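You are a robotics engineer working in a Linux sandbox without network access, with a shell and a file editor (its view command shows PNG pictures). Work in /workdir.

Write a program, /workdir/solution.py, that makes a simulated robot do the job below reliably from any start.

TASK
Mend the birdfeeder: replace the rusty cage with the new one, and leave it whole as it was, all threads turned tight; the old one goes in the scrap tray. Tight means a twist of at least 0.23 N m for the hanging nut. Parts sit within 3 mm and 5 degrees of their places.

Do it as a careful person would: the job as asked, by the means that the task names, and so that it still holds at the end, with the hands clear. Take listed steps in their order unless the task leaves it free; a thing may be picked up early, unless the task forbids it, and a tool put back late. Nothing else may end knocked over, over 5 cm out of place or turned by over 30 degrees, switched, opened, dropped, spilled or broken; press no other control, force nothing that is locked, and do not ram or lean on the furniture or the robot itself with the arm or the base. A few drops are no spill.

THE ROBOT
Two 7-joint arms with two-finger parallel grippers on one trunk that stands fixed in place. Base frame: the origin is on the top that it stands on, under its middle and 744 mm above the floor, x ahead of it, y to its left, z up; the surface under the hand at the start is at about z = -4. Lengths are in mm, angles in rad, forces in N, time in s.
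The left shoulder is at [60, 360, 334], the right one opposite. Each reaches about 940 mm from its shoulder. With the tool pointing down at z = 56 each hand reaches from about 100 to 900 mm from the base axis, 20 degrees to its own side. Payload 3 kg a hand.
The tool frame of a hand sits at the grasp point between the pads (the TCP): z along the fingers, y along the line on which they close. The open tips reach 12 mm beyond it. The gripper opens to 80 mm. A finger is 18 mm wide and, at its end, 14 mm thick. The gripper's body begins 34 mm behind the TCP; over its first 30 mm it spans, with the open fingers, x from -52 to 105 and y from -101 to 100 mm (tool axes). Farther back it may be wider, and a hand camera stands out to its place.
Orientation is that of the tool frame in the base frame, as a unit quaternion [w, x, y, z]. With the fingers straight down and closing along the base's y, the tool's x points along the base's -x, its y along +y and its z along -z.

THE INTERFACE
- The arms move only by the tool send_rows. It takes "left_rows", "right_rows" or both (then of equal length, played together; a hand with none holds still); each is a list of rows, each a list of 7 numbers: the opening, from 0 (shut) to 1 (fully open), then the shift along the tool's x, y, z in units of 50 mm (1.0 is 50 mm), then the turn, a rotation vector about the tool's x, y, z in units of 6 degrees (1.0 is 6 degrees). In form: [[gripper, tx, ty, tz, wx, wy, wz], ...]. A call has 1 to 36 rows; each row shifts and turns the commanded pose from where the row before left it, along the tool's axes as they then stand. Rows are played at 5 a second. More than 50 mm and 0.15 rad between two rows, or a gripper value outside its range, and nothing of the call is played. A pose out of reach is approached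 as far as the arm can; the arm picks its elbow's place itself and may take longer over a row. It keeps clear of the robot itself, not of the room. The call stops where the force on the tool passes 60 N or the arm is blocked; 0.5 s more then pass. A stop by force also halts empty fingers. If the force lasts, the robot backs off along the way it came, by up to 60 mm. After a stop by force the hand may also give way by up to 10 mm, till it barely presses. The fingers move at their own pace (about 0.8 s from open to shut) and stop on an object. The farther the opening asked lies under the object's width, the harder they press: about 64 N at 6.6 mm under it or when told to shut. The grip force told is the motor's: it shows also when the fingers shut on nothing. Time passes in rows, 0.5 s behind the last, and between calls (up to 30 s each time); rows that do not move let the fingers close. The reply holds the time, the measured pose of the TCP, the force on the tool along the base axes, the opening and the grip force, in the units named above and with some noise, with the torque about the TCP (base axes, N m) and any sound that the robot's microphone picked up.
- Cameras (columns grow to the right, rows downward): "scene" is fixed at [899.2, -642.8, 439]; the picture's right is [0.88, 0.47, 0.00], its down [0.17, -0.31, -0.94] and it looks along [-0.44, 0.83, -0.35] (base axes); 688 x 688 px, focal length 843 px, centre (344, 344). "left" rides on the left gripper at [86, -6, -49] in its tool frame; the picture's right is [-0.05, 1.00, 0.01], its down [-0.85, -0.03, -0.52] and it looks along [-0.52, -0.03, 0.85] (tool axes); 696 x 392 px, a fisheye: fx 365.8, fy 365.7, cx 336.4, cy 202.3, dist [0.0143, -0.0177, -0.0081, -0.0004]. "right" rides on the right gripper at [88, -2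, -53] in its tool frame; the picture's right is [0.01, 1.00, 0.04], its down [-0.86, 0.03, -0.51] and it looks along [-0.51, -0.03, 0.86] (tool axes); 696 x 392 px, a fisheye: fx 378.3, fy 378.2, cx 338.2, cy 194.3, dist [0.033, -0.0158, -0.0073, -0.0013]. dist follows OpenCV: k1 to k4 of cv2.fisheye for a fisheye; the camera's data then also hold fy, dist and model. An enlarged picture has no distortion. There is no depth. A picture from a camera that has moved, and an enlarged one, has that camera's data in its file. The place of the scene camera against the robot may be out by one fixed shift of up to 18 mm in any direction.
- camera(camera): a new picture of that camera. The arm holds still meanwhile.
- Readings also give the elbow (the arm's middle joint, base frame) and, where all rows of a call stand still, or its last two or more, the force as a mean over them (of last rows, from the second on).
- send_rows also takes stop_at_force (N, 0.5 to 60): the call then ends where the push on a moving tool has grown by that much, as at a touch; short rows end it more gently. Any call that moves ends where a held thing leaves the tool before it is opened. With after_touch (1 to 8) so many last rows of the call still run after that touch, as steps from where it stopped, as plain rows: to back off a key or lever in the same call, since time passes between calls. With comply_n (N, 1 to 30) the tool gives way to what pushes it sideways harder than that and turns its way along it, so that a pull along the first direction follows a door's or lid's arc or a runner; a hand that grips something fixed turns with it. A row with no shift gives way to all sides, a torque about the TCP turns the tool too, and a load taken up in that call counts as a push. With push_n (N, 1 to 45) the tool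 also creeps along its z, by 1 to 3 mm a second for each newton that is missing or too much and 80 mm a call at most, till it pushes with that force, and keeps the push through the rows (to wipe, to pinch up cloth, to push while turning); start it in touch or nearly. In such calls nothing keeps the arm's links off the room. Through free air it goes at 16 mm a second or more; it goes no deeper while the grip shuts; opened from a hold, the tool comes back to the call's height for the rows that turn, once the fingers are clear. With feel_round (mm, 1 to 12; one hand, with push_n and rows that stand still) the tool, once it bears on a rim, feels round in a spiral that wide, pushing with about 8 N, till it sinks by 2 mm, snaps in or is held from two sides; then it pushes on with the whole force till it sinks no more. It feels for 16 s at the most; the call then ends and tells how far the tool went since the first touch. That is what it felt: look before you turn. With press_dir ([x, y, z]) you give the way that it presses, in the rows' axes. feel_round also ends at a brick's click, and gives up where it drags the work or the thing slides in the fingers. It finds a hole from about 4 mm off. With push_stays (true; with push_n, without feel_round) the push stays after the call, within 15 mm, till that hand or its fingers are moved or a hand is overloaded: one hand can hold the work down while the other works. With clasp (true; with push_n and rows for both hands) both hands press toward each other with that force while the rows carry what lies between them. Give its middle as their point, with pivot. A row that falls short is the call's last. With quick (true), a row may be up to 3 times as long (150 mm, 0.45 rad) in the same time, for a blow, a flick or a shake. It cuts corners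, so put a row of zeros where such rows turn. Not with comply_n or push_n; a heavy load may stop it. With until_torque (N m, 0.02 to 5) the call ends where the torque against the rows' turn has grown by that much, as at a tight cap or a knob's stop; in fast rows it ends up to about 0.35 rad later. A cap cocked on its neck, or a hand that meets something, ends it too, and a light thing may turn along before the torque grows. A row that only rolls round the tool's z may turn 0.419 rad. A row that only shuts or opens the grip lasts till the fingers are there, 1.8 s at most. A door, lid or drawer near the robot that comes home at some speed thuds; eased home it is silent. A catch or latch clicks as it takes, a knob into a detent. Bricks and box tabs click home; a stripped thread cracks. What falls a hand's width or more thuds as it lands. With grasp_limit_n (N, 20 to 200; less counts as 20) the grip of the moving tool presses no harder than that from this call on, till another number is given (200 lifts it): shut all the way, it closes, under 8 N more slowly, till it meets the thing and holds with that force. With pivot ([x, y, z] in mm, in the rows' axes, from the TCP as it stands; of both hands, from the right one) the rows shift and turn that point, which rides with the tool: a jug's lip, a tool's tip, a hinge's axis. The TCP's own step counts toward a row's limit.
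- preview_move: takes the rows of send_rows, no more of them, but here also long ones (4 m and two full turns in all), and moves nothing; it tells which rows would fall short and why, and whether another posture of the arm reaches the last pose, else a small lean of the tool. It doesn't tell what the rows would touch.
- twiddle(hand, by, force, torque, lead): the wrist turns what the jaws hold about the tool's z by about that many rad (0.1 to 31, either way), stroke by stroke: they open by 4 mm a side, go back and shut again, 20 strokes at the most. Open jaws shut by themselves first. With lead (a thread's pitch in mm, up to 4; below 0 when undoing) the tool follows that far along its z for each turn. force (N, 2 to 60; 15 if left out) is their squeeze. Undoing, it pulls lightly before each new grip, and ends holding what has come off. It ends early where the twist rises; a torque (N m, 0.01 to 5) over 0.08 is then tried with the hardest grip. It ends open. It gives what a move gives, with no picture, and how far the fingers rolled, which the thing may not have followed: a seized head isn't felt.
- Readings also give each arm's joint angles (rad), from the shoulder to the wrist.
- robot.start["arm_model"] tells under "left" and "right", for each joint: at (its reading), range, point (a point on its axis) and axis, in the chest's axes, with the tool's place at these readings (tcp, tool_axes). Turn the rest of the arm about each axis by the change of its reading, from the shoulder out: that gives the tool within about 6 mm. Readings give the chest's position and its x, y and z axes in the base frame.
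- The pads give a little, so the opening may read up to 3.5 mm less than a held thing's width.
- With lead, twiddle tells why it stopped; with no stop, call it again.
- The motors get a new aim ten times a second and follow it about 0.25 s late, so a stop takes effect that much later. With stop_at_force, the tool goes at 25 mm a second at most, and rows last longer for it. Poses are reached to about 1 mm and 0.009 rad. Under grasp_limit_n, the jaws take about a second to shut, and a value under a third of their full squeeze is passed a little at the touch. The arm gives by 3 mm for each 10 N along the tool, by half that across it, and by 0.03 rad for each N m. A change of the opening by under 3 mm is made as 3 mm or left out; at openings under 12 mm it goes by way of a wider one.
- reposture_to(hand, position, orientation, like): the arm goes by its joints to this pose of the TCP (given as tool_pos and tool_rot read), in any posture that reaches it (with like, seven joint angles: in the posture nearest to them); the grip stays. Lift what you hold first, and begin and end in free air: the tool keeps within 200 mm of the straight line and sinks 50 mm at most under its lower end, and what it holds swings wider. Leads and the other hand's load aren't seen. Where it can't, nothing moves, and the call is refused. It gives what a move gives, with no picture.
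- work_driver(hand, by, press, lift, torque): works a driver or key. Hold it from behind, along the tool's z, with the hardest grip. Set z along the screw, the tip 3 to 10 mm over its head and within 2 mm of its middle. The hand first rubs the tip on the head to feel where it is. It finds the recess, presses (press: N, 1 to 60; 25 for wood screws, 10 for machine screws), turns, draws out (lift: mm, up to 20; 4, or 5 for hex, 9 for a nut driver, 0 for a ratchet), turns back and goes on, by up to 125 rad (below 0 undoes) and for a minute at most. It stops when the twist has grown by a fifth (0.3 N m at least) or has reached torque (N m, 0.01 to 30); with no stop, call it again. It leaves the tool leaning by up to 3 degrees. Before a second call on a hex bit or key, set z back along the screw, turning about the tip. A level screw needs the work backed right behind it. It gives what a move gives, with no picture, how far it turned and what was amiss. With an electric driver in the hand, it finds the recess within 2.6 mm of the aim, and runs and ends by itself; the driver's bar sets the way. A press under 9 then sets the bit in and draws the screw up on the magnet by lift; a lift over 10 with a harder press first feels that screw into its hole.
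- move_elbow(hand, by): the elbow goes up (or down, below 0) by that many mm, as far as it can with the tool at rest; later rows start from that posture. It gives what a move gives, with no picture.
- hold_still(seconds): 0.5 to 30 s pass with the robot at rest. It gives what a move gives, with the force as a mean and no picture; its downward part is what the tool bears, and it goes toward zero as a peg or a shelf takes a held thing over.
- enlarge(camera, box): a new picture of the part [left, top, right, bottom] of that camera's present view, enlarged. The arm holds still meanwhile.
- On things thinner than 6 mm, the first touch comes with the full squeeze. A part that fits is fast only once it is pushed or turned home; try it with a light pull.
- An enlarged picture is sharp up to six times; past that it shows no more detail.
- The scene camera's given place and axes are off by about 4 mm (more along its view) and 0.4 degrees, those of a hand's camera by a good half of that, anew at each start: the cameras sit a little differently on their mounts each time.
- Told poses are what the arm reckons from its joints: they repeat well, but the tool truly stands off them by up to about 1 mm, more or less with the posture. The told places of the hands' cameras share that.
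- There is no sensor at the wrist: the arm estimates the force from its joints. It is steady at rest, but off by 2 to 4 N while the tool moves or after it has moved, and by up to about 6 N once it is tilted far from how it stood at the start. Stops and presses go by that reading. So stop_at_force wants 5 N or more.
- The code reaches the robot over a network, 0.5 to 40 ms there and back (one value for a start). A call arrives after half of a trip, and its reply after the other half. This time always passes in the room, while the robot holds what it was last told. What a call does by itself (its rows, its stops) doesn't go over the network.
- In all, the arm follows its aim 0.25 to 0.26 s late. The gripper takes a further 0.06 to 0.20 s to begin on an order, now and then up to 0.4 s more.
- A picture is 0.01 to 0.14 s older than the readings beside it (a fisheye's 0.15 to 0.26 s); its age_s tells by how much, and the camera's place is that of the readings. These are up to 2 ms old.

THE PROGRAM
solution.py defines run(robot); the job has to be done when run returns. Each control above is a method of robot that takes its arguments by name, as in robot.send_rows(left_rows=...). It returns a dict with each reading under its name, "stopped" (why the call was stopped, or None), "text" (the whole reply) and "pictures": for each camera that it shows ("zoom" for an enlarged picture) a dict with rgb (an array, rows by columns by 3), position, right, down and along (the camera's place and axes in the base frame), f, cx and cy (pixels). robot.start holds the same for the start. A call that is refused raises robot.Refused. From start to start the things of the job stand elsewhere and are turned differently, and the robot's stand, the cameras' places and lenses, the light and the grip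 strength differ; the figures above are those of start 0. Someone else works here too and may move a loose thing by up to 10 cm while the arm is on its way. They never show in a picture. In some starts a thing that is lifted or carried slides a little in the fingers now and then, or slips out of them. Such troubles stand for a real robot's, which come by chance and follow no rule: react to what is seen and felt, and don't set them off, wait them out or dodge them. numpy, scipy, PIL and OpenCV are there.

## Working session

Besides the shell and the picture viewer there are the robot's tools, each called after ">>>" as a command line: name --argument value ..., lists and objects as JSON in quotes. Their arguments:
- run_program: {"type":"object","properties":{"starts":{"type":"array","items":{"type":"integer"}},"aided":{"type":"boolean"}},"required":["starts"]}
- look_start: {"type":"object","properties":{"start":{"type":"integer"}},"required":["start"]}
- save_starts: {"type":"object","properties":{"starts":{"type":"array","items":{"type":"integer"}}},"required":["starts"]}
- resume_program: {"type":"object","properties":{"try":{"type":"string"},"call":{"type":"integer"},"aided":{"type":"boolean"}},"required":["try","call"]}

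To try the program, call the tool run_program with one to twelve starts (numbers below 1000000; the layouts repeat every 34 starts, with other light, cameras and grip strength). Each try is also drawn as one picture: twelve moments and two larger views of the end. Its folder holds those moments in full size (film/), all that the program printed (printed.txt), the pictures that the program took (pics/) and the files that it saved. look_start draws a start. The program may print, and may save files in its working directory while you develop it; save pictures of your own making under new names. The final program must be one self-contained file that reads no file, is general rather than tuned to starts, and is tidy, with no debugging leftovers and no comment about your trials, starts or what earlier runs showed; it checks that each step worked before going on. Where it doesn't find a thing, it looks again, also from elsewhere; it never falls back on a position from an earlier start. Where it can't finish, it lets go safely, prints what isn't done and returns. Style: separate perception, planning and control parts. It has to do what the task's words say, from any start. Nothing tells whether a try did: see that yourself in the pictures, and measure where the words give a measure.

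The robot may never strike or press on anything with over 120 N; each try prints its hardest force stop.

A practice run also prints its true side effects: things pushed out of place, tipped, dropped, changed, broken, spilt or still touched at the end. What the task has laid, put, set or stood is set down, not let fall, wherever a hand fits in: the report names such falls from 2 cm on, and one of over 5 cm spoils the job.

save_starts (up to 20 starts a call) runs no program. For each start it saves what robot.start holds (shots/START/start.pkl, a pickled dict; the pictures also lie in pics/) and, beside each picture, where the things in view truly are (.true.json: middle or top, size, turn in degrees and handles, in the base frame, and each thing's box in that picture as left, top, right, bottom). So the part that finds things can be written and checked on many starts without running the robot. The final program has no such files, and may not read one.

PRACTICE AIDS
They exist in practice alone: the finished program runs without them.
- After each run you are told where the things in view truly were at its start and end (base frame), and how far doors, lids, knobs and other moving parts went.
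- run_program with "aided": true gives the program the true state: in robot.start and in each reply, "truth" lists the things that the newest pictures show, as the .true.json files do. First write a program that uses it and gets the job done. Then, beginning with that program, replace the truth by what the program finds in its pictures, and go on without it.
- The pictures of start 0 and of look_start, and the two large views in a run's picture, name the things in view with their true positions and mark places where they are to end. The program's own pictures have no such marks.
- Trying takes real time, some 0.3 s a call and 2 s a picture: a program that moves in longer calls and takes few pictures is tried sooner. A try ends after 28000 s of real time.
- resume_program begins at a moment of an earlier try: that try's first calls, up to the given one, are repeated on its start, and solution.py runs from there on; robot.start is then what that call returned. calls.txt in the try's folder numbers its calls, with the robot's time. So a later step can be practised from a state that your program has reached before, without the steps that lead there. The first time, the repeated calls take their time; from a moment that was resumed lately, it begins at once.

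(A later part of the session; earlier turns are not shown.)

```bash
cd /workdir && cat src/a_model.py src/b_fit.py
```

```text
"""Mends the birdfeeder: nut, hood and collar come off, the rusty cage goes to the scrap
tray, the new cage goes on, and the feeder is put together again and turned tight.

Parts of the file: geometry and models, perception, planning, control, the job.
Lengths are in mm, angles in rad, forces in N, torques in N m.
"""
from collections import Counter
from contextlib import contextmanager
from dataclasses import dataclass, replace
from functools import cached_property, lru_cache
from itertools import islice, product

import cv2
import numpy as np
from scipy import ndimage
from scipy.spatial.transform import Rotation

# ======================================================================================
# Geometry and models
# ======================================================================================

UP = np.array([0.0, 0.0, 1.0])


class Trouble(Exception):
    """A step did not work."""


def unit(v):
    return v / np.maximum(np.linalg.norm(v, axis=-1, keepdims=True), 1e-9)


def rotation(vector):
    return Rotation.from_rotvec(vector).as_matrix()


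def rotation_vector(matrix):
    return Rotation.from_matrix(matrix).as_rotvec()


def swing(a, b):
    """The least rotation that takes direction a to direction b."""
    normal = np.cross(a, b)
    return rotation(unit(normal) * np.arctan2(np.linalg.norm(normal), a @ b))


def heading(angle):
    return np.array([np.cos(angle), np.sin(angle), 0.0])


def at_height(point, z):
    return np.array([point[0], point[1], z], float)


def apart(a, b):
    """Level distance of two points."""
    return float(np.hypot(a[0] - b[0], a[1] - b[1]))


@dataclass
class Pose:
    """Place and axes of a tool or of a part (the middle of its foot; z is its axis)."""
    p: np.ndarray
    R: np.ndarray

    def __matmul__(self, other):
        return Pose(self.p + self.R @ other.p, self.R @ other.R)

    def inverse(self):
        return Pose(-self.R.T @ self.p, self.R.T)

    def moved(self, shift):
        return Pose(self.p + shift, self.R)

    def along(self, distance):
        return self.p + distance * self.R[:, 2]

    @property
    def lean(self):
        return float(np.arccos(np.clip(self.R[2, 2], -1, 1)))

    @property
    def yaw(self):
        return float(np.arctan2(self.R[1, 0], self.R[0, 0]))

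    @property
    def azimuth(self):
        """Of a tool: the way its camera side faces, within the span that a wrist rolls through."""
        return float((np.arctan2(self.R[0, 1], -self.R[1, 1]) - 1.2) % (2 * np.pi) + 1.2)

    def place(self, points):
        return self.p + points @ self.R.T


def upright(point, yaw=0.0):
    return Pose(np.array(point, float), rotation(UP * yaw))


def tipped(lean, direction=0.0, spin=0.0):
    """The axes of a part that leans."""
    return Rotation.from_euler("ZXZ", [direction, lean, spin]).as_matrix()


def tool_axes(azimuth, tilt=0.0):
    """Fingers down with the camera toward the azimuth, then swung that way by the tilt."""
    x = np.cos(tilt) * heading(azimuth) + np.sin(tilt) * UP
    z = np.sin(tilt) * heading(azimuth) - np.cos(tilt) * UP
    return np.column_stack([x, np.cross(z, x), z])


@dataclass(frozen=True, eq=False)
class Shape:
    """A round part at nominal size, as (radius, height) pairs about its axis.

    All parts of a feeder share one scale, which is measured.
    """
    name: str
    colour: str
    section: tuple       # outline of the solid's half section
    rims: tuple          # circles that show as edges
    walls: tuple = ()    # (radius, from, to): cylinders whose sides show
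    ring: tuple = None   # (radius, height, wire radius) of an eye in its x-z plane
    seat: float = 0.0    # height of its foot in the whole feeder
    waist: float = 0.0   # width where it is gripped
    hold: float = 0.0    # height of the pads' middle when it is carried
    reversible: bool = False      # whether its two ends are alike
    cover: tuple = ()    # half sections of the parts round it, which may hide it

    @property
    def radius(self):
        return max(r for r, _ in self.section)

    @property
    def height(self):
        return sum(self.ring) if self.ring else max(z for _, z in self.section)

    @lru_cache(maxsize=32)
    def hull(self, scale):
        """Points on circles all round the part."""
        circles = [*self.section, *(np.add(self.section[1:], self.section[:-1]) / 2)]
        out = np.array([heading(angle) for angle in np.linspace(0, 2 * np.pi, 36, endpoint=False)])
        points = [r * out + z * UP for r, z in circles]
        if self.ring:
            radius, height, wire = self.ring
            points.append((radius + wire) * out[:, [0, 2, 1]] + height * UP)
        return scale * np.vstack(points)

    def resting(self, scale, axes, point):
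        """Its pose when it is turned like the axes and just touches a level surface at the point."""
        body = self.hull(scale) @ axes.T
        return Pose(point - at_height(body.mean(0), body[:, 2].min()), axes)

    def among(self, parts):
        """This part as it shows when it is on the rod together with those."""
        return replace(self, cover=tuple(np.array(part.section) + (0, part.seat - self.seat)
                                         for part in parts if part.section != self.section))


BASE = Shape("feeder base", "green",
             section=((0, 0), (64, 0), (69.8, 21.8), (66.5, 22), (62, 5), (23.4, 5), (23.4, 10.8),
                      (3.1, 23), (3.1, 169.3), (2.1, 171.1), (0, 171.1)),
             rims=((69.8, 21.8), (66.5, 22), (23.4, 10.8), (2.1, 171.1)), walls=((3.1, 125, 169),))
ROD = replace(BASE, name="rod", colour=None, rims=((2.1, 171.1), (3.1, 169.3)), walls=((3.1, 162, 169),), hold=166.0)
NEW_CAGE = Shape("new cage", "steel",
                 section=((25.2, 0), (27.4, 0), (27.4, 100.2), (28, 100.2), (28, 110.8), (25.2, 110.8)),
                 rims=((28, 110.8), (25.1, 110.8), (25.1, 100.4), (28.1, 100.2), (25.1, 9.1), (27.7, 9.1),
                       (25.3, 0), (27.7, 0)),
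                 walls=((27.4, 0, 100),), seat=6.0, waist=56.0, hold=103.0, reversible=True)
OLD_CAGE = replace(NEW_CAGE, name="rusty cage", colour="rust")
COLLAR = Shape("collar", "green",
               section=((4.6, 0), (22, 0), (24.5, 3), (24.5, 8), (28.5, 8), (28.5, 22.2), (4.6, 22.3)),
               rims=((28.5, 22.1), (4.6, 22.3), (28.4, 8), (22, 0), (4.6, 0)), walls=((28.6, 8, 22),),
               seat=109.3, waist=57.2, hold=21.0)
HOOD = Shape("hood", "green",
             section=((5, 14.5), (35, 14.5), (68, 0), (68, 1.5), (13.1, 25.6), (13, 44.5), (5, 44.7)),
             rims=((68.1, 1.5), (12.8, 44.4), (5, 44.7), (13.1, 25.6)), walls=((13.25, 26, 44),),
             seat=117.4, waist=25.8, hold=39.0)
NUT = Shape("hanging nut", "brass",
            section=((0, 0), (8, 0), (8, 4.3), (13.1, 4.3), (13.1, 14.5), (12.6, 15.2), (7.3, 15.2), (6, 17.3), (0, 17.3)),
            rims=((12.63, 15.27), (13.15, 14.56), (13.1, 4.3), (7.3, 15.2), (6, 17.3)), walls=((13.3, 4.5, 14.5),),
            ring=(12.64, 28.5, 2.33), seat=161.7, waist=25.8, hold=12.0)
FEEDER = Shape("feeder", "green",
               section=((0, 0), (64, 0), (69.8, 21.8), (66.5, 22), (62, 5), (27.4, 5), (27.4, 130),
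                        (68, 117.4), (68, 118.9), (13.1, 143), (13.1, 176), (2, 178), (2, 205), (0, 205)),
               rims=((69.8, 21.8), (66.5, 22), (68.1, 118.9), (13.1, 143)), walls=((13.2, 143, 176),), hold=118.0)

NUT_SHOULDER = 17.0      # height of the face that the nut's eye stands on
THREAD_PITCH = 1.0
STANDING = 0.1           # a part that leans by less stands upright
PAD_MIDDLE = 3.0         # how far the pads' middle lies beyond the TCP
FINGER_TIP = 12.0
TRAY_HEIGHT = 30.0
TRAY_FLOOR = 4.0
STAND_HEIGHT = 290.0
STAND_SLOPE = 1.5

# ======================================================================================
# Perception: pictures in, poses out
# ======================================================================================

FEWEST_POINTS = 12      # a view that shows fewer edge points of a part is not used


def ramp(x, low, high):
    return np.clip((x - low) / (high - low), 0, 1).astype(np.float32)


def sample(image, pixels):
    """Bilinear values of an image at pixels (..., 2); zero outside it."""
    flat = pixels.reshape(-1, 2).astype(np.float32)
    count = len(flat)
    padded = np.pad(flat, ((0, 1024 - count % 1024), (0, 0))).reshape(-1, 1024, 2)
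    values = cv2.remap(image, padded, None, cv2.INTER_LINEAR)
    return values.reshape(-1, *image.shape[2:])[:count].reshape(pixels.shape[:-1] + image.shape[2:])


class Lens:
    """A camera's place and optics."""

    def __init__(self, data, pose=None):
        self.data = data
        self.pose = pose or Pose(np.array(data["position"], float),
                                 np.column_stack([data["right"], data["down"], data["along"]]))
        self.size = np.array(data["rgb"].shape[1::-1])

    def project(self, points):
        local = (points - self.pose.p) @ self.pose.R
        if self.data.get("model") == "fisheye":
            off_axis = np.maximum(np.hypot(local[..., 0], local[..., 1]), 1e-9)
            angle = np.minimum(np.arctan2(off_axis, local[..., 2]), 1.3)
            gain = angle * np.polyval([*self.data["dist"][::-1], 1], angle ** 2) / off_axis
        else:
            gain = 1 / np.maximum(local[..., 2], 1.0)
        focal = [self.data["f"], self.data.get("fy", self.data["f"])]
        return local[..., :2] * gain[..., None] * focal + [self.data["cx"] - 0.5, self.data["cy"] - 0.5]

    def shows(self, pixels, border=3):
        return np.all((pixels >= border) & (pixels < self.size - 1 - border), axis=-1)

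    def pixels_per_mm(self, point):
        return self.data["f"] / np.linalg.norm(point - self.pose.p)

    def box_round(self, points, margin):
        """The square of the picture to enlarge for these points and a margin (mm) round them."""
        pixels, middle = np.clip(self.project(points), 0, self.size), points.mean(0)
        low, high = pixels.min(0), pixels.max(0)
        half = (high - low).max() / 2 + margin * self.pixels_per_mm(middle)
        half = np.clip(half / (unit(middle - self.pose.p) @ self.pose.R[:, 2]) ** 2, 58, self.size.min() / 2)
        corner = np.clip((low + high) / 2 - half, 0, self.size - 2 * half).astype(int)
        return [int(v) for v in (*corner, *(corner + int(2 * half)))]


class View(Lens):
    """A picture with its edge and colour maps. `hand` is (tool pose, opening) of a hand in it."""

    def __init__(self, data, shift=0.0, hand=None):
        super().__init__(data)
        self.pose = self.pose.moved(shift)
        self.hand = hand
        rgb = cv2.GaussianBlur(data["rgb"].astype(np.float32), (0, 0), 0.8 if "dist" in data else 1.3)
        self.tone = np.log(rgb + 25)
        self.clear = np.ones(self.size[::-1], np.float32)
        self._maps = {}

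    def leave_out(self, things):
        """From now on, ignores what just these things (sets of points) cover."""
        self.clear[:] = 1
        for points in things:
            cv2.fillConvexPoly(self.clear, cv2.convexHull(np.int32(np.clip(self.project(points), -9999, 9999))), 0)

    def hidden_by_hand(self, points):
        if self.hand is None:
            return np.zeros(points.shape[:-1], bool)
        tool, opening = self.hand
        eye = (self.pose.p - tool.p) @ tool.R
        way = (points - self.pose.p) @ tool.R + 1e-9
        finger = np.array([[-10, opening / 2 + 0.5, -45], [10, opening / 2 + 22, 13]])
        hidden = False
        for box in (finger, finger * [1, -1, 1], np.array([[-28, -102, -110], [28, 102, -36]])):
            a, b = (box[0] - eye) / way, (box[1] - eye) / way
            enter, leave = np.minimum(a, b).max(-1), np.maximum(a, b).min(-1)
            hidden = hidden | ((enter < leave) & (enter < 1) & (leave > 0))
        return hidden

    def edges(self, level):
        """Edges as doubled-angle vectors of length up to one, at 1 / 2**level of the size."""
        if "edges" not in self._maps:
            gx = cv2.Sobel(self.tone, cv2.CV_32F, 1, 0) / 8
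            gy = cv2.Sobel(self.tone, cv2.CV_32F, 0, 1) / 8
            field = np.dstack([(gx * gx - gy * gy).sum(2), 2 * (gx * gy).sum(2)])
            power = np.linalg.norm(field, axis=2)
            floor = 6 * np.median(power) + 0.008 ** 2
            self._maps["edges"] = field / (cv2.dilate(power, np.ones((5, 5))) + floor)[..., None]
        if level not in self._maps:
            field = self._maps["edges"]
            for _ in range(level):
                field = 2 * cv2.pyrDown(field)
            field = cv2.GaussianBlur(field, (0, 0), 0.9)
            length = np.linalg.norm(field, axis=2, keepdims=True) + 1e-6
            self._maps[level] = field * np.tanh(1.3 * length) / length
        return self._maps[level]

    def colour(self, name):
        """How much each pixel looks like that material, from 0 to 1."""
        if name not in self._maps:
            red, green, blue = np.moveaxis(self.tone, 2, 0)
            warm, yellow = red - green, green - blue
            if name == "green":
                value = ramp(-warm, 0.08, 0.2)
            elif name == "brass":
                value = ramp(yellow, 0.55, 0.85) * ramp(warm, -0.1, 0.0)
            elif name == "red":
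                value = ramp(warm - yellow, 0.2, 0.35) * ramp(warm, 0.3, 0.42)
            elif name == "rust":
                value = ramp(warm, 0.2, 0.35) * ramp(yellow, 0.1, 0.25)
            else:
                grey = self.tone.mean(2)
                detail = np.abs(grey - cv2.GaussianBlur(grey, (0, 0), 2))
                value = ramp(cv2.GaussianBlur(detail, (0, 0), 3), 0.015, 0.04)
                value *= ramp(warm, -0.25, -0.15) * ramp(-warm, -0.4, -0.3)
            self._maps[name] = value
        return self._maps[name] * self.clear


def unhidden(shape, points, eye):
    """Which points on a part are not covered by the part itself, seen from the eye."""
    steps = np.cumsum(np.linspace(0.6, 2.0, 180))
    rays = points[:, None] + steps[:, None] * unit(eye - points)[:, None]
    solid = np.zeros((5 * 215, 5 * 75), np.uint8)
    for section in (shape.section, *shape.cover):
        cv2.fillPoly(solid, [np.int32(np.array(section) * 5)], 1)
    solid = cv2.erode(solid, np.ones((3, 3)))
    covered = sample(solid, 5 * np.dstack([np.hypot(rays[..., 0], rays[..., 1]), rays[..., 2]])) > 0
    if shape.ring:
        radius, height, wire = shape.ring
        gap = np.hypot(np.hypot(rays[..., 0], rays[..., 2] - height) - radius, rays[..., 1])
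        covered |= gap < wire - 0.2
    return ~covered.any(1)


def edge_points(shape, eye):
    """Points and tangents of a part's edges as seen from the eye, all in its own nominal frame."""
    points, tangents = [], []
    for radius, height in shape.rims:
        angle = np.linspace(0, 2 * np.pi, int(9 * np.sqrt(radius)) + 8, endpoint=False)
        out = np.column_stack([np.cos(angle), np.sin(angle), 0 * angle])
        points.append(radius * out + height * UP)
        tangents.append(np.cross(UP, out))
    for radius, low, high in shape.walls:
        if np.hypot(*eye[:2]) > 1.5 * radius:
            heights = np.linspace(low, high, int(2 * np.sqrt(high - low)) + 3)[1:-1, None]
            for side in (-1, 1):
                angle = np.arctan2(eye[1], eye[0]) + side * np.arccos(radius / np.hypot(*eye[:2]))
                points.append(radius * heading(angle) + heights * UP)
                tangents.append(np.tile(UP, (len(heights), 1)))
    if shape.ring:
        radius, height, wire = shape.ring
        angle = np.linspace(-1.0, np.pi + 1.0, 30)
        out = np.column_stack([np.cos(angle), 0 * angle, np.sin(angle)])
        middle, tangent = radius * out + height * UP, np.cross([0, 1, 0], out)
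        for side in (-1, 1):
            points.append(middle + side * wire * unit(np.cross(tangent, eye - middle)))
            tangents.append(tangent)
    return np.vstack(points), np.vstack(tangents)


def outline(shape, pose, scale, view):
    """Those edge points and tangents that a view shows."""
    eye = (view.pose.p - pose.p) @ pose.R / scale
    points, tangents = edge_points(shape, eye)
    world = pose.place(scale * points)
    keep = unhidden(shape, points, eye) & view.shows(view.project(world)) & ~view.hidden_by_hand(world)
    return points[keep], tangents[keep]


def skin(shape, count=60, inset=0.9):
    """Points spread evenly over a part, a little inside its outline."""
    corners = np.array(shape.section, float)
    bands = np.linalg.norm(np.diff(corners, axis=0), axis=1) * (corners[1:, 0] + corners[:-1, 0])
    area = np.cumsum([0, *bands])
    radius, height = (np.interp(np.linspace(0, area[-1], count), area, column) for column in corners.T)
    angle = 2.4 * np.arange(count)
    return np.column_stack([inset * radius * np.cos(angle), inset * radius * np.sin(angle), height])


def varied(shape, pose, scale, changes):
    """Places and axes after changes (..., 6): a shift, and a turn about the grip point."""
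    axes = rotation(changes[..., 3:6]) @ pose.R
    return pose.along(scale * shape.hold) + changes[..., :3] - scale * shape.hold * axes[..., 2], axes


def match(view, shape, lines, places, axes, scale, blur):
    """How well each of many poses of a part matches a view's edges and colours."""
    points, tangents = lines
    if len(points) < FEWEST_POINTS:
        return np.zeros(len(places))
    turned = np.swapaxes(axes, -1, -2)
    world = places[:, None] + scale * points @ turned
    pixels = view.project(world)
    tx, ty = np.moveaxis(unit(view.project(world + 0.3 * tangents @ turned) - pixels), -1, 0)
    level = int(np.clip(np.round(np.log2(blur * view.pixels_per_mm(world.mean((0, 1))))), 0, 5))
    field = sample(view.edges(level), pixels / 2 ** level)
    agreement = field[..., 0] * (ty * ty - tx * tx) - field[..., 1] * 2 * tx * ty
    score = (agreement * sample(view.clear, pixels)).mean(1)
    if shape.colour:
        inside = view.project(places[:, None] + scale * skin(shape) @ turned)
        score = score + 0.4 * sample(view.colour(shape.colour), inside).mean(1)
    return score


def search(views, shape, pose, scale, spread):
    """The best matching pose near a guess, by a swarm that narrows step by step.

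    `spread` is a matrix (6, n) whose columns are the likely changes: a shift and a turn.
    """
    random = np.random.default_rng(0)
    swarm = random.normal(size=(1500, spread.shape[1]))
    swarm[:300] *= 0.3
    reach, best = np.abs(spread[:3]).max(), pose
    for width in (0.35, 0.22, 0.14, 0.08, 0.05, 0.03):
        changes = swarm @ spread.T
        places, axes = varied(shape, pose, scale, changes)
        scores = sum(match(view, shape, outline(shape, best, scale, view), places, axes, scale,
                           max(0.6 * width * reach, 0.15)) for view in views)
        order = np.argsort(-scores)[:40]
        best = Pose(places[order[0]], axes[order[0]])
        jitter = random.normal(size=(12, *swarm[order].shape)) * np.linspace(0, width, 12)[:, None, None]
        swarm = (swarm[order] + jitter).reshape(-1, spread.shape[1])
    return best


def nearest_edges(view, pixels, normals, reach):
    """Distance along each normal to the likeliest edge within reach, and that edge's weight."""
    offsets = np.arange(-np.ceil(reach) - 2, np.ceil(reach) + 3)
    line = pixels[:, None] + offsets[:, None] * normals[:, None]
    across = normals[:, None, ::-1] * [1, -1]
    profile = sum(sample(view.tone, np.clip(line + k * across, 0, view.size - 1)) for k in (-1.5, 0, 1.5)) / 3
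    slope = np.linalg.norm(profile[:, 2:] - profile[:, :-2], axis=2) / 2
    before, here, after = slope[:, :-2], slope[:, 1:-1], slope[:, 2:]
    strength = here ** 2 / (here ** 2 + 0.012 ** 2) * ((here >= before) & (here > after))
    pick = np.argmax(strength * here ** 0.25 * np.exp(-(offsets[2:-2] / reach) ** 2), axis=1)
    before, here, after, strength = (a[np.arange(len(pick)), pick] for a in (before, here, after, strength))
    return offsets[2:-2][pick] + np.clip((after - before) / (4 * here - 2 * before - 2 * after + 1e-9), -1, 1), strength


@dataclass
class Fit:
    pose: Pose
    scale: float
    quality: float       # how well edges and colour match: near 0 for chance, about 1 at best
    extent: float        # number of edge points in view

    @property
    def evidence(self):
        """Of two poses that match equally well, the one that explains more edges has more."""
        return self.quality * self.extent ** 0.3


def refine(views, shape, pose, scale, spread, scale_spread=0.0):
    """Least-squares fit of a part's edges to the views, from a close guess: pose and scale."""
    spread = np.block([[spread, np.zeros((6, 1))], [np.zeros(spread.shape[1]), scale_spread]])
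    state = np.zeros(spread.shape[1])
    probes = np.vstack([0 * state, 0.01 * np.eye(len(state))])
    for reach in (1.2, 0.8, 0.6, 0.4, 0.4):
        changes = (state + probes) @ spread.T
        places, axes = varied(shape, pose, scale, changes)
        scales = scale + changes[:, 6]
        normal_matrix, pull = np.eye(len(state)), -state
        for view in views:
            points, tangents = outline(shape, Pose(places[0], axes[0]), scales[0], view)
            if len(points) < FEWEST_POINTS:
                continue
            world = places[:, None] + scales[:, None, None] * points @ np.swapaxes(axes, 1, 2)
            pixels = view.project(world)
            normals = unit(view.project(world[0] + 0.3 * tangents @ axes[0].T) - pixels[0])[:, ::-1] * [1, -1]
            width = reach * max(view.pixels_per_mm(world[0].mean(0)), 3.0)
            miss, strength = nearest_edges(view, pixels[0], normals, 1.5 * width)
            weight = strength * sample(view.clear, pixels[0]) / (1 + (2 * miss / width) ** 2) / width ** 2
            slopes = ((pixels[1:] - pixels[0]) * normals).sum(2) / 0.01
            normal_matrix = normal_matrix + (slopes * weight) @ slopes.T
            pull = pull + (slopes * weight) @ miss
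        state = state + np.linalg.solve(normal_matrix, pull)
    change = spread @ state
    return Pose(*varied(shape, pose, scale, change)), scale + change[6]


def fit_part(views, shape, guess, scale, spread, scale_spread=0.0):
    """The pose of a part near a guess."""
    pose, scale = refine(views, shape, search(views, shape, guess, scale, spread), scale, spread, scale_spread)
    score = share = extent = 0.0
    for view in views:
        lines = outline(shape, pose, scale, view)
        if len(lines[0]) >= FEWEST_POINTS:
            clear = sample(view.clear, view.project(pose.place(scale * lines[0])))
            score += match(view, shape, lines, pose.p[None], pose.R, scale, 0.25)[0]
            share, extent = share + clear.mean(), extent + clear.sum()
    return Fit(pose, scale, float(score / max(share, 0.7)), float(extent))


def likely(level=0.0, height=0.0, lean=0.0, yaw=0.0):
    """The spread of a part's pose along and about the base's axes."""
    return np.diag([level, level, height, lean, lean, yaw])


def likely_in_grip(tool, slide, swivel):
    """The spread of a held part's pose: it slides on the pads and swivels between them."""
    return np.kron(np.eye(2), tool.R) @ np.diag([slide, 1.0, slide, 0.02, swivel, 0.02])
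```

```bash
cd /workdir && cat src/c_scene.py
```

```text
CELL = 4.0
GRID = np.dstack(np.meshgrid(np.arange(120, 860, CELL), np.arange(-560, 660, CELL), [0.0], indexing="ij"))


def from_above(view, image, height):
    """An image of a view, laid out on the grid of a level plane."""
    return sample(image.astype(np.float32), view.project(GRID + height * UP))


def under(points, layer):
    """The values of a layer of the grid under these points."""
    return sample(np.asarray(layer, np.float32), (points - GRID[0, 0])[..., 1::-1] / CELL)


def grid_distance(point):
    return np.hypot(GRID[..., 0] - point[0], GRID[..., 1] - point[1])


def disc(radius):
    return cv2.getStructuringElement(cv2.MORPH_ELLIPSE, (2 * int(round(radius / CELL)) + 1,) * 2)


def sweep(views, shape, rest, scale, region, count=3):
    """The best matching places on the grid for a part that rests like `rest`, with their scores."""
    cells = GRID[region] + rest.p
    body = scale * skin(shape, 24) @ rest.R.T
    tint = sum(sample(view.colour(shape.colour), view.project(cells[:, None] + body)).mean(1) for view in views)
    cells = cells[np.argsort(-tint)[:min(int((tint > 0.3).sum()), 6000)]]
    scores = np.zeros(len(cells))
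    tiles = (cells[:, :2] // 70) @ [1000, 1]
    for tile in np.unique(tiles):
        places = cells[tiles == tile]
        for view in views:
            lines = outline(shape, Pose(places.mean(0), rest.R), scale, view)
            scores[tiles == tile] += match(view, shape, lines, places, rest.R, scale, 2.0)
    best = []
    while len(best) < count and scores.max(initial=0) > 0:
        best.append((scores.max(), Pose(cells[scores.argmax()], rest.R)))
        scores[np.linalg.norm(cells - cells[scores.argmax()], axis=1) < 25] = 0
    return best


def find_standing(views, shapes, scales, floor):
    """The best fit of any of the shapes, standing anywhere, at about one of the scales; or None."""
    everywhere = np.ones(GRID.shape[:2], bool)
    fits = [fit_part(views, shape, pose, scale, likely(6, 8), scale_spread=0.02) for shape in shapes
            for _, pose in sweep(views, shape, upright(floor * UP), np.mean(scales), everywhere, 1) for scale in scales]
    return max(fits, key=lambda fit: fit.quality, default=None)


def likely_places(views, shape, scale, floor, region):
    """Points where wide views suggest the part, standing or lying; the likeliest first."""
    turns = [tipped(0)] + [tipped(np.pi / 2, direction) for direction in np.arange(4) * np.pi / 4]
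    guesses = [guess for axes in turns
               for guess in sweep(views, shape, shape.resting(scale, axes, floor * UP), scale, region)]
    places = []
    for _, pose in sorted(guesses, key=lambda guess: -guess[0]):
        middle = pose.along(scale * shape.height / 2)
        if all(apart(middle, place) > shape.radius + 15 for place in places):
            places.append(at_height(middle, floor))
    return places


def find_tumbled(views, shape, scale, place):
    """The best fit, in close-ups, of a part that rests in any way near a place; or None."""
    def fit_from(pose):
        leaning = 0.15 if pose.lean > STANDING else 0
        spin = [0, 0, 0, *0.4 * pose.R[:, 2]]
        return fit_part(views, shape, pose, scale, np.column_stack([likely(4, 6, leaning, leaning), spin]))

    def evidence(fit):
        return fit.evidence * (1.03 if fit.pose.lean < 0.01 else 1)

    guesses, near = [], grid_distance(place) < 25 + shape.height / 2
    for lean, count in ((0, 1), (0.35, 5), (0.7, 8), (1.15, 10), (1.57, 14), (2.0, 10), (2.5, 8), (np.pi, 1)):
        if not (shape.reversible and lean > 1.6):
            turns = [tipped(lean, direction, spin) for direction in np.arange(count) * 2 * np.pi / count
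                     for spin in ((0, 1.05, 2.1) if shape.ring else (0,))]
            found = [guess for axes in turns
                     for guess in sweep(views, shape, shape.resting(scale, axes, place[2] * UP), scale, near, 1)]
            guesses += sorted(found, key=lambda guess: -guess[0])[:2]
    fits = sorted((fit_from(pose) for _, pose in guesses), key=evidence)[-3:]
    return max(fits + [fit_from(fit.pose) for fit in fits], key=evidence, default=None)


def calibrate(sightings):
    """A hand camera's offset (tool axes), a factor for the scale, and the places of the marks.

    `sightings` holds, for each mark, views from several hand poses and where they put it.
    """
    count = len(sightings)
    rows, sums = [], []
    for index, seen in enumerate(sightings):
        for view, mark in seen:
            ray = mark - view.pose.p
            trust = np.eye(3) - 0.7 * np.outer(unit(ray), unit(ray))
            rows.append(trust @ np.column_stack([-view.hand[0].R, -ray, np.kron(np.eye(count)[index], np.eye(3))]))
            sums.append(trust @ view.pose.p)
    rows, sums = np.vstack(rows), np.hstack(sums)
    weights = np.ones(len(sums))
    for _ in range(8):
        solution = np.linalg.lstsq(rows * weights[:, None], sums * weights, rcond=None)[0]
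        misses = np.linalg.norm((rows @ solution - sums).reshape(-1, 3), axis=1)
        weights = np.repeat(1 / np.hypot(1, misses / 0.7), 3)
    return solution[:3], solution[3], solution[4:].reshape(-1, 3), float(np.median(misses))


def find_tray(views, floor):
    """The corners of the scrap tray's rim, or None."""
    red, seen = 0, 0
    for view in views:
        mask = np.uint8(from_above(view, view.colour("red"), floor + TRAY_HEIGHT) > 0.5)
        shown = from_above(view, np.ones(view.size[::-1]), floor + TRAY_HEIGHT) > 0.99
        red, seen = red + mask * shown, seen + shown
    mask = cv2.morphologyEx(np.uint8((red >= seen) & (red > 0)), cv2.MORPH_CLOSE, disc(12))
    blobs = cv2.findContours(mask, cv2.RETR_EXTERNAL, cv2.CHAIN_APPROX_NONE)[0]
    for blob in sorted(blobs, key=cv2.contourArea, reverse=True):
        box = cv2.minAreaRect(GRID[blob[:, 0, 1], blob[:, 0, 0], :2].astype(np.float32))
        if 85 < min(box[1]) < 170 and 130 < max(box[1]) < 230:
            return np.column_stack([cv2.boxPoints(box), np.full(4, floor + TRAY_HEIGHT)])
    return None


def bare_board(views, floor, feeder, board):
    """The cells that show the smooth, plain board which the feeder stands on; `board` are those known before."""
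    near = (grid_distance(feeder) > 95) & (grid_distance(feeder) < 170)
    bare = np.zeros(near.shape, bool)
    for view in views:
        tone = cv2.GaussianBlur(view.tone, (0, 0), 0.9)
        grey = tone.mean(2)
        slope = np.hypot(cv2.Sobel(grey, cv2.CV_32F, 1, 0), cv2.Sobel(grey, cv2.CV_32F, 0, 1)) / 8
        slope = from_above(view, cv2.dilate(slope, np.ones((3, 3))), floor)
        hue = from_above(view, -np.diff(tone, axis=2), floor)
        grain = np.percentile(slope[slope > 0], 10)
        plain = (slope > 0) & (slope < 0.008 + 1.6 * grain) & (hue.sum(2) > 0.1)
        if (plain & near).sum() > 100:
            plain &= np.abs(hue - np.median(hue[plain & near], axis=0)).max(2) < 0.075
            bare |= ndimage.binary_opening(plain, disc(8))
    labels = ndimage.label(ndimage.binary_opening(bare, disc(14)))[0]
    patches = [labels == label for label in np.unique(labels[near | board]) if label]
    patches = [patch for patch in patches if patch.sum() > 1000 or board[patch].mean() > 0.8]
    return ndimage.binary_closing(sum(patches, 0 * labels), disc(12))


def find_stand(board, accounted):
    """The heights of the leaflet's stand: the largest patch of the board that is not accounted for.

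    It stands along the board's edge and leans back toward the robot.
    """
    corners = cv2.boxPoints(cv2.minAreaRect(np.argwhere(board)[:, ::-1].astype(np.int32)))
    covered = cv2.fillConvexPoly(np.zeros(board.shape, np.uint8), np.int32(corners), 1) > accounted
    labels, count = ndimage.label(ndimage.binary_opening(covered, disc(44)))
    if not count:
        return np.zeros(board.shape)
    stand = labels == 1 + np.bincount(labels.flat)[1:].argmax()
    edges = unit(corners - np.roll(corners, 1, axis=0))[:, ::-1]
    ahead, aside = (GRID[..., :2] @ edges[edges[:, axis].argmax()] for axis in (0, 1))
    strips = aside // 20
    front = np.median(ndimage.maximum(ahead[stand], strips[stand], np.unique(strips[stand])))
    foot = aside[stand & (ahead > front - 80)]
    beside = (aside < foot.min() - 12) | (aside > foot.max() + 12)
    return np.clip(STAND_SLOPE * (front + 6 - ahead), 0, STAND_HEIGHT) * ~beside
```

```bash
cd /workdir && cat src/d_plan.py src/e_control.py
```

```text
# ======================================================================================
# Planning: grips, ways and parking places
# ======================================================================================

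# The rod stands out of a part by more than the fingers' length, so the hand leans aside.
GRIP_TILT = np.pi / 4
GRIP_AZIMUTHS = {"right": np.radians([125, 105, 145, 85, 165]), "left": np.radians([220, 200, 240, 180, 260, 160])}
STROKE_SPAN = np.radians([160, 340])      # the right wrist turns the nut between these azimuths
AZIMUTHS = np.radians(sorted(range(75, 390, 15), key=lambda angle: abs(angle - 215)))
TILTS = np.radians(np.arange(-60, 61, 5))
MARGIN = 12.0
FINGER_ROOM = 28.0                        # the fingers come down this much wider than the part


def box_points(low, high, spacing=14.0):
    axes = [np.linspace(a, b, int(np.ceil((b - a) / spacing)) + 1) for a, b in zip(low, high)]
    return np.stack(np.meshgrid(*axes), -1).reshape(-1, 3)


FINGER = np.vstack([box_points((-9, 0, -6), (9, 14, FINGER_TIP)), box_points((-12, 0, -22), (12, 28, -22))])
PALM = np.vstack([box_points((-24, -102, -34), (24, 102, -34)),
                  box_points((-32, -102, -100), (-32, 102, -45)),
                  box_points((-54, -40, -100), (-54, 40, -58)),
                  box_points((-48, -45, -290), (-48, 45, -100)),
                  box_points((40, -50, -34), (108, 50, -34)),
                  box_points((115, -50, -95), (115, 50, -50))])
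WRIST = -207.0      # where the wrist's joints lie along the tool's z


def hand_points(width):
    finger = FINGER + (0, min(width, 80) / 2, 0)
    return np.vstack([finger, finger * (1, -1, 1), PALM])


def arm_points(shoulder, tool, width):
    """Points under the hand and the forearm."""
    wrist = tool.along(WRIST)
    forearm = box_points((0, -60, 0), (250, 60, 0), 25)
    forearm[:, 2] = 0.3 * np.maximum(forearm[:, 0] - 130, 0) - 75
    forearm = upright(wrist, np.arctan2(*(shoulder - wrist)[1::-1])).place(forearm)
    return np.vstack([tool.place(hand_points(width)), forearm])


def between(start, goal, fractions):
    """Tool poses on the way from one to another; the wrist rolls the way that it can."""
    roll = UP * (goal.azimuth - start.azimuth)
    rest = rotation_vector(start.R.T @ rotation(-roll) @ goal.R)
    return [Pose(start.p + t * (goal.p - start.p), rotation(t * roll) @ start.R @ rotation(t * rest))
            for t in fractions]


def within_reach(shoulder, tool):
    """Whether the arm gets there within its wrist's range, over the bench and off the other arm."""
    back, outward = shoulder - tool.along(WRIST), np.sign(shoulder[1])
    x, y, z = unit(back) @ tool.R
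    return (300 < np.linalg.norm(back) < 770 and -70 < outward * back[1] < 570
            and z > -0.7 and np.arctan2(outward * y, x) < 1.15 + 0.85 * tool.R[2, 0])


class Ground:
    """The board: where it is bare, and how high things stand on it, with a margin round them."""

    def __init__(self, floor, bare, heights):
        self.floor, self.bare, self.heights = floor, bare, heights.astype(np.float32)

    def plus(self, points):
        heights = np.zeros(self.heights.shape, np.float32)
        cells = np.clip(np.round((points - GRID[0, 0])[:, :2] / CELL).astype(int), 0, np.array(heights.shape) - 1)
        np.maximum.at(heights, tuple(cells.T), np.maximum(points[:, 2] - self.floor, 5))
        return Ground(self.floor, self.bare, np.maximum(self.heights, cv2.dilate(heights, disc(MARGIN))))

    @cached_property
    def trimmed(self):
        """The same with hardly any margin."""
        return Ground(self.floor, self.bare, cv2.erode(self.heights, disc(MARGIN - CELL)))

    def headroom(self, points):
        return points[..., 2] - self.floor - under(points, self.heights)

    def cruise_height(self, start, goal, points):
        """The TCP's height at which these points, in tool axes, pass over everything on the way."""
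        swept = np.vstack([Pose(at_height(pose.p, 0), pose.R).place(points)
                           for pose in between(start, goal, np.linspace(0, 1, 30))])
        return max(20 - self.headroom(swept).min(), self.floor + 55 - swept[:, 2].min())

    def room(self, radius):
        """For each cell, how far a part of that radius could be shifted from it and still stand well."""
        return np.minimum(CELL * ndimage.distance_transform_edt(self.heights == 0) - radius,
                          CELL * ndimage.distance_transform_edt(self.bare) - min(radius + 8, 50))

    def way_out(self, points):
        """The shift that gets a hemmed-in thing farthest from all others, without leaving the board."""
        gap = CELL * (ndimage.distance_transform_edt(self.heights == 0) - ndimage.distance_transform_edt(self.heights))
        return max((60 * heading(angle) for angle in np.radians(range(0, 360, 10))),
                   key=lambda shift: sum(under(points + share * shift, gap).min() for share in (0.25, 0.5, 1))
                   + 30 * under(points + shift, self.bare).mean())


@dataclass
class Grip:
    """A hand on a part."""
    side: str
    tool: Pose
    pose: Pose           # of the part
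    reachable: bool
    touching: int        # number of the arm's points that would touch something
    crowding: int        # number of those that come near something

    @property
    def free(self):
        return self.reachable and not self.touching


def grip_pose(shape, pose, scale, axes):
    """A part is held high if the fingers come from above it, and by its middle if from its side."""
    height = shape.hold - 6 + 6 * np.clip(-axes[:, 2] @ pose.R[:, 2] / 0.7, -1.2, 1)
    tool = Pose(pose.along(scale * height) - PAD_MIDDLE * axes[:, 2], axes)
    hand = tool.place(hand_points(scale * shape.waist + FINGER_ROOM))
    return tool.moved(UP * np.clip(pose.place(shape.hull(scale))[:, 2].min() + 2 - hand[:, 2].min(), 0, 5))


def placing_pose(axes, hold, point):
    """The tool pose nearest to these axes that stands the held part upright on the point."""
    axes = swing((axes @ hold.R)[:, 2], UP) @ axes
    return Pose(point - axes @ hold.p, axes)


def viewing_poses(shoulder, mount, place, feeder):
    """Two tool poses whose camera looks down on a place, from the side away from the feeder; or None."""
    away = np.arctan2(*(place - feeder)[1::-1])
    for axes in (tool_axes(azimuth, 0.5) for azimuth in AZIMUTHS):
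        tools = [Pose(place + 340 * UP + 85 * heading(away + turn) - axes @ mount.p, axes) for turn in (-0.9, 0.9)]
        if all(within_reach(shoulder, tool) for tool in tools):
            return tools
    return None


def stroke_azimuth(nut, wanted):
    """The azimuth nearest to the wanted one at which the pads lie flat on the nut's eye."""
    return (nut.yaw - wanted + np.pi / 2) % np.pi + wanted - np.pi / 2


def threading_azimuth(eye, target):
    """An azimuth that leaves the wrist half a turn and lets that eye see in between the fingers."""
    azimuths = np.radians(np.arange(300, 415, 5))
    across = np.abs(np.sin(azimuths - np.arctan2(*(eye - target)[1::-1])))
    return azimuths[np.argmin(np.abs(across - 0.5) + 0.1 * np.abs(azimuths - STROKE_SPAN[1]))]


@dataclass
class Planner:
    ground: Ground
    shoulders: dict
    scale: float
    feeder: np.ndarray

    def plus(self, points):
        return replace(self, ground=self.ground.plus(points))

    def judge(self, shape, pose, side, tool, shut=False):
        points = arm_points(self.shoulders[side], tool, 0 if shut else self.scale * shape.waist + FINGER_ROOM)
        return Grip(side, tool, pose, within_reach(self.shoulders[side], tool),
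                    np.sum(self.ground.trimmed.headroom(points) < 1), np.sum(self.ground.headroom(points) < 1))

    def effort(self, grip):
        return (30 * grip.crowding + apart(self.shoulders[grip.side], grip.pose.p)
                + 60 * abs(grip.tool.azimuth - GRIP_AZIMUTHS[grip.side][0]))

    def working_grips(self, shape, pose):
        """The grips with which a standing part can go on and off the rod, the handiest first."""
        if shape.ring:
            choices = [("right", tool_axes(azimuth)) for azimuth in AZIMUTHS if abs(np.sin(azimuth - pose.yaw)) < 0.7]
        else:
            sides = ["right"] if shape is OLD_CAGE else GRIP_AZIMUTHS
            choices = [(side, tool_axes(azimuth, GRIP_TILT)) for side in sides for azimuth in GRIP_AZIMUTHS[side]]
        for side, axes in choices:
            yield self.judge(shape, pose, side, grip_pose(shape, pose, self.scale, swing(UP, pose.R[:, 2]) @ axes))

    def working_grip(self, shape, pose, side=None):
        """The one that leaves the hand the most room; on the nut, best with the pads along its eye."""
        def cost(grip):
            askew = abs(grip.tool.R[:, 1] @ pose.R[:, 0]) + (grip.tool.azimuth < 2.5) if shape.ring else 0
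            return not grip.reachable, grip.touching, self.effort(grip) + 400 * askew
        return min((grip for grip in self.working_grips(shape, pose) if side in (None, grip.side)), key=cost)

    def parking_spots(self, shape):
        """Grips on the part at places where it can be set down and taken up again, the best first."""
        room = self.ground.room(self.scale * shape.radius)
        cost = (grid_distance(self.feeder) - 6 * np.minimum(room, 30)
                + 2 * np.maximum(self.feeder[0] - 120 - GRID[..., 0], 0))
        cost[room < 0] = np.inf
        while np.isfinite(cost.min()):
            point = GRID[np.unravel_index(cost.argmin(), cost.shape)] + self.ground.floor * UP
            side = "left" if point[1] > self.feeder[1] else "right"
            grips = (grip for yaw in ((0.6, 2.2) if shape.ring else (0,))
                     for grip in self.working_grips(shape, upright(point, yaw)))
            spot = next((grip for grip in grips if grip.side == side and grip.free and not grip.crowding), None)
            cost[grid_distance(point) < (50 if spot else 12)] = np.inf
            if spot:
                yield spot

    def parking(self, shapes):
        """A spot for the first of the parts that leaves room for the others, or None."""
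        for spot in islice(self.parking_spots(shapes[0]), 10):
            if len(shapes) == 1 or self.plus(spot.pose.place(shapes[0].hull(self.scale))).parking(shapes[1:]):
                return spot
        return None

    def righting(self, shape, hold):
        """The least lean at which a held part can be set down without toppling, and the tool's tilt for it."""
        ups = np.array([tool_axes(0, tilt)[2] for tilt in TILTS])
        leans = np.arccos(np.clip(ups @ hold.R[:, 2], -1, 1))
        lowest = (np.vstack([hold.place(shape.hull(self.scale)), FINGER]) @ ups.T).min(0)
        topples = (shape.height > 60) & (leans > 0.3) & (leans < 1.35)
        return min(zip(leans + np.pi * (topples | ((PALM @ ups.T).min(0) < lowest + 2)), TILTS))

    def rescue_grips(self, shape, pose):
        """All grips from above across the axis of a part, however it lies."""
        hull = shape.hull(self.scale)
        for axes in (tool_axes(azimuth, tilt) for azimuth in AZIMUTHS for tilt in TILTS):
            skew = axes[:, 1] @ pose.R[:, 2]
            if abs(skew) < 0.3:
                axes = swing(axes[:, 1], unit(axes[:, 1] - skew * pose.R[:, 2])) @ axes
                tool = grip_pose(shape, pose, self.scale, axes)
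                x, y, z = (tool.inverse() @ pose).place(hull).T
                between_pads = (np.abs(x) < 9) & (z < FINGER_TIP)
                if z.min() > -33 and np.abs(y[between_pads]).max() < self.scale * (shape.waist / 2 + 2.5):
                    yield from (self.judge(shape, pose, side, tool) for side in self.shoulders)

    def rescue_grip(self, shape, pose):
        """The free grip that lets a part be turned the most upright, or None."""
        def cost(grip):
            lean, tilt = self.righting(shape, grip.tool.inverse() @ grip.pose)
            return self.effort(grip) + 3000 * lean + 200 * abs(tilt)
        poses = [pose]
        if shape.reversible:
            poses.append(Pose(pose.along(self.scale * shape.height), pose.R @ tipped(np.pi)))
        return min((grip for end in poses for grip in self.rescue_grips(shape, end) if grip.free), key=cost, default=None)

    def drawing_out(self, shape, pose):
        """Shut fingers that bear on a low part just behind its top, and the shift to draw it out by; or None."""
        body = pose.place(shape.hull(self.scale))
        shift, height = self.ground.way_out(body), np.ptp(body[:, 2])
        top = at_height(body.mean(0), body[:, 2].max()) - 0.22 * height * unit(shift)
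        if height > 70:
            return None
        for tilt, side, azimuth in product(sorted(TILTS, key=abs), self.shoulders, AZIMUTHS):
            axes = tool_axes(azimuth, tilt)
            tool = Pose(top - axes @ (-9 * np.sign(tilt), 0, FINGER_TIP), axes)
            stroke = (self.judge(shape, pose, side, tool.moved(share * shift), shut=True) for share in (0, 0.5, 1))
            if all(grip.free and not grip.crowding for grip in stroke):
                return side, tool, shift
        return None

    def setting_down(self, shape, side, hold):
        """The tool pose that holds a part just over a parking spot, as upright as can be; or None."""
        tilt = self.righting(shape, hold)[1]
        for spot in self.parking_spots(shape):
            for azimuth in AZIMUTHS:
                pose = shape.resting(self.scale, tool_axes(azimuth, tilt) @ hold.R, spot.pose.p)
                grip = self.judge(shape, pose, side, pose.moved(6 * UP) @ hold.inverse())
                if grip.free and not grip.crowding:
                    return grip.tool
        return None

# ======================================================================================
# Control: arms, grippers and cameras
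# ======================================================================================

SAG = 0.13      # mm per N by which a pushing tool drifts away from its shoulder


class Link:
    """Passes calls to the robot and keeps the newest readings."""

    def __init__(self, robot):
        self.robot, self.readings = robot, dict(robot.start)

    def call(self, name, **arguments):
        try:
            reply = getattr(self.robot, name)(**arguments)
        except self.robot.Refused as refusal:
            raise Trouble(f"the robot refused {name}: {refusal}") from refusal
        self.readings.update(reply)
        return reply


class Arm:
    def __init__(self, link, side):
        self.link, self.side = link, side
        start = link.robot.start
        self.shoulder = np.add(start["chest position"], start["arm_model"][side]["point"][0])
        self.optics = start["pictures"][side]
        self.mount = self.tool.inverse() @ Lens(self.optics).pose
        self.camera_offset = np.zeros(3)
        self.opening = 1.0
        self.held = None      # the part in the fingers
        self.hold = None      # its pose in tool axes

    def read(self, name):
        return np.array(self.link.readings[f"{self.side}_{name}"], float)

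    @property
    def tool(self):
        return Pose(self.read("tool_pos"), Rotation.from_quat(np.roll(self.read("tool_rot"), -1)).as_matrix())

    @property
    def width(self):
        return float(self.read("grip_width"))

    @property
    def lens(self):
        return Lens(self.optics, self.tool @ self.mount.moved(self.camera_offset))

    def row(self, shift=(0, 0, 0), turn=(0, 0, 0)):
        return [float(v) for v in (self.opening, *np.divide(shift, 50), *np.degrees(turn) / 6)]

    def rows_to(self, goal, step):
        start = self.tool
        path = between(start, goal, np.linspace(0, 1, 9))
        turn = 8 * max(np.linalg.norm(rotation_vector(a.R.T @ b.R)) for a, b in zip(path, path[1:]))
        count = int(max(np.linalg.norm(goal.p - start.p) / step, turn / 0.14)) + 1
        path = between(start, goal, np.linspace(0, 1, count + 1))
        steps = [a.inverse() @ b for a, b in zip(path, path[1:])]
        return [self.row(step.p, rotation_vector(step.R)) for step in steps]

    def roll_rows(self, angle, step=0.4):
        count = int(abs(angle) / step) + 1
        return [self.row(turn=UP * angle / count)] * count

    def play(self, rows, **options):
        """Plays rows; returns why they were stopped, or None."""
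        for first in range(0, len(rows), 36):
            reply = self.link.call("send_rows", **{f"{self.side}_rows": rows[first:first + 36]}, **options)
            if self.held and self.width < (2.5 if self.held.ring else 12):
                part, self.held = self.held, None
                raise Trouble(f"the {part.name} has left the fingers")
            if reply["stopped"]:
                return reply["stopped"]
        return None

    def move(self, goal, step=40.0):
        """A straight move through free air."""
        stopped = self.play(self.rows_to(goal, step))
        if stopped and self.held:
            self.play([self.row()] * 4)
        if stopped or np.linalg.norm(self.tool.p - goal.p) > 5:
            raise Trouble(f"the {self.side} hand did not get to {goal.p.round()}: {stopped or 'it fell short'}")

    def feel_to(self, goal, step=5.0, force=10.0):
        """A slow move that ends at a touch; tells whether there was one."""
        stopped = self.play(self.rows_to(goal, step), stop_at_force=force)
        if stopped and self.held:
            self.play([self.row()] * 2)
        return bool(stopped)

    def rise_to(self, height, step=40.0):
        if height > self.tool.p[2] + 2:
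            self.move(Pose(at_height(self.tool.p, height), self.tool.R), step)

    def jaws(self, opening):
        if opening != self.opening:
            self.opening, self.held = opening, None
            self.play([self.row()] * 2)

    def release(self):
        """Opens the fingers a little and rises clear of what they held."""
        self.jaws(min(1.0, (self.width + 24) / 80))
        self.rise_to(self.tool.p[2] + 55, 15)

    @contextmanager
    def pressing(self, force):
        """Bears down on what is gripped without dragging it sideways, and eases off afterwards."""
        shift = -SAG * force * unit(at_height(self.tool.p - self.shoulder, 0))
        count = 1 + int(force / 20)
        try:
            self.play([self.row(shift @ self.tool.R / count)] * count + [self.row()] * count, push_n=force)
            yield
        finally:
            self.play([self.row(-shift @ self.tool.R / count)] * count + [self.row()] * (count + 3), push_n=1)

    def view(self, reply):
        return View(next(iter(reply["pictures"].values())), self.tool.R @ self.camera_offset, (self.tool, self.width))

    def picture(self):
        self.play([self.row()])
        return self.view(self.link.call("camera", camera=self.side))

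    def close_up(self, points, margin):
        """An enlarged picture of the points and a margin (mm) round them."""
        self.play([self.row()])
        return self.view(self.link.call("enlarge", camera=self.side, box=self.lens.box_round(points, margin)))


class SceneCamera:
    """The fixed camera. Its place is known only roughly, so it is aligned on a part before use."""

    def __init__(self, link):
        self.link, self.optics, self.offset = link, link.robot.start["pictures"]["scene"], np.zeros(3)

    def close_up(self, points, margin, arm):
        box = Lens(self.optics).box_round(points - self.offset, margin)
        reply = self.link.call("enlarge", camera="scene", box=box)
        return View(reply["pictures"]["zoom"], self.offset, (arm.tool, arm.width))
```

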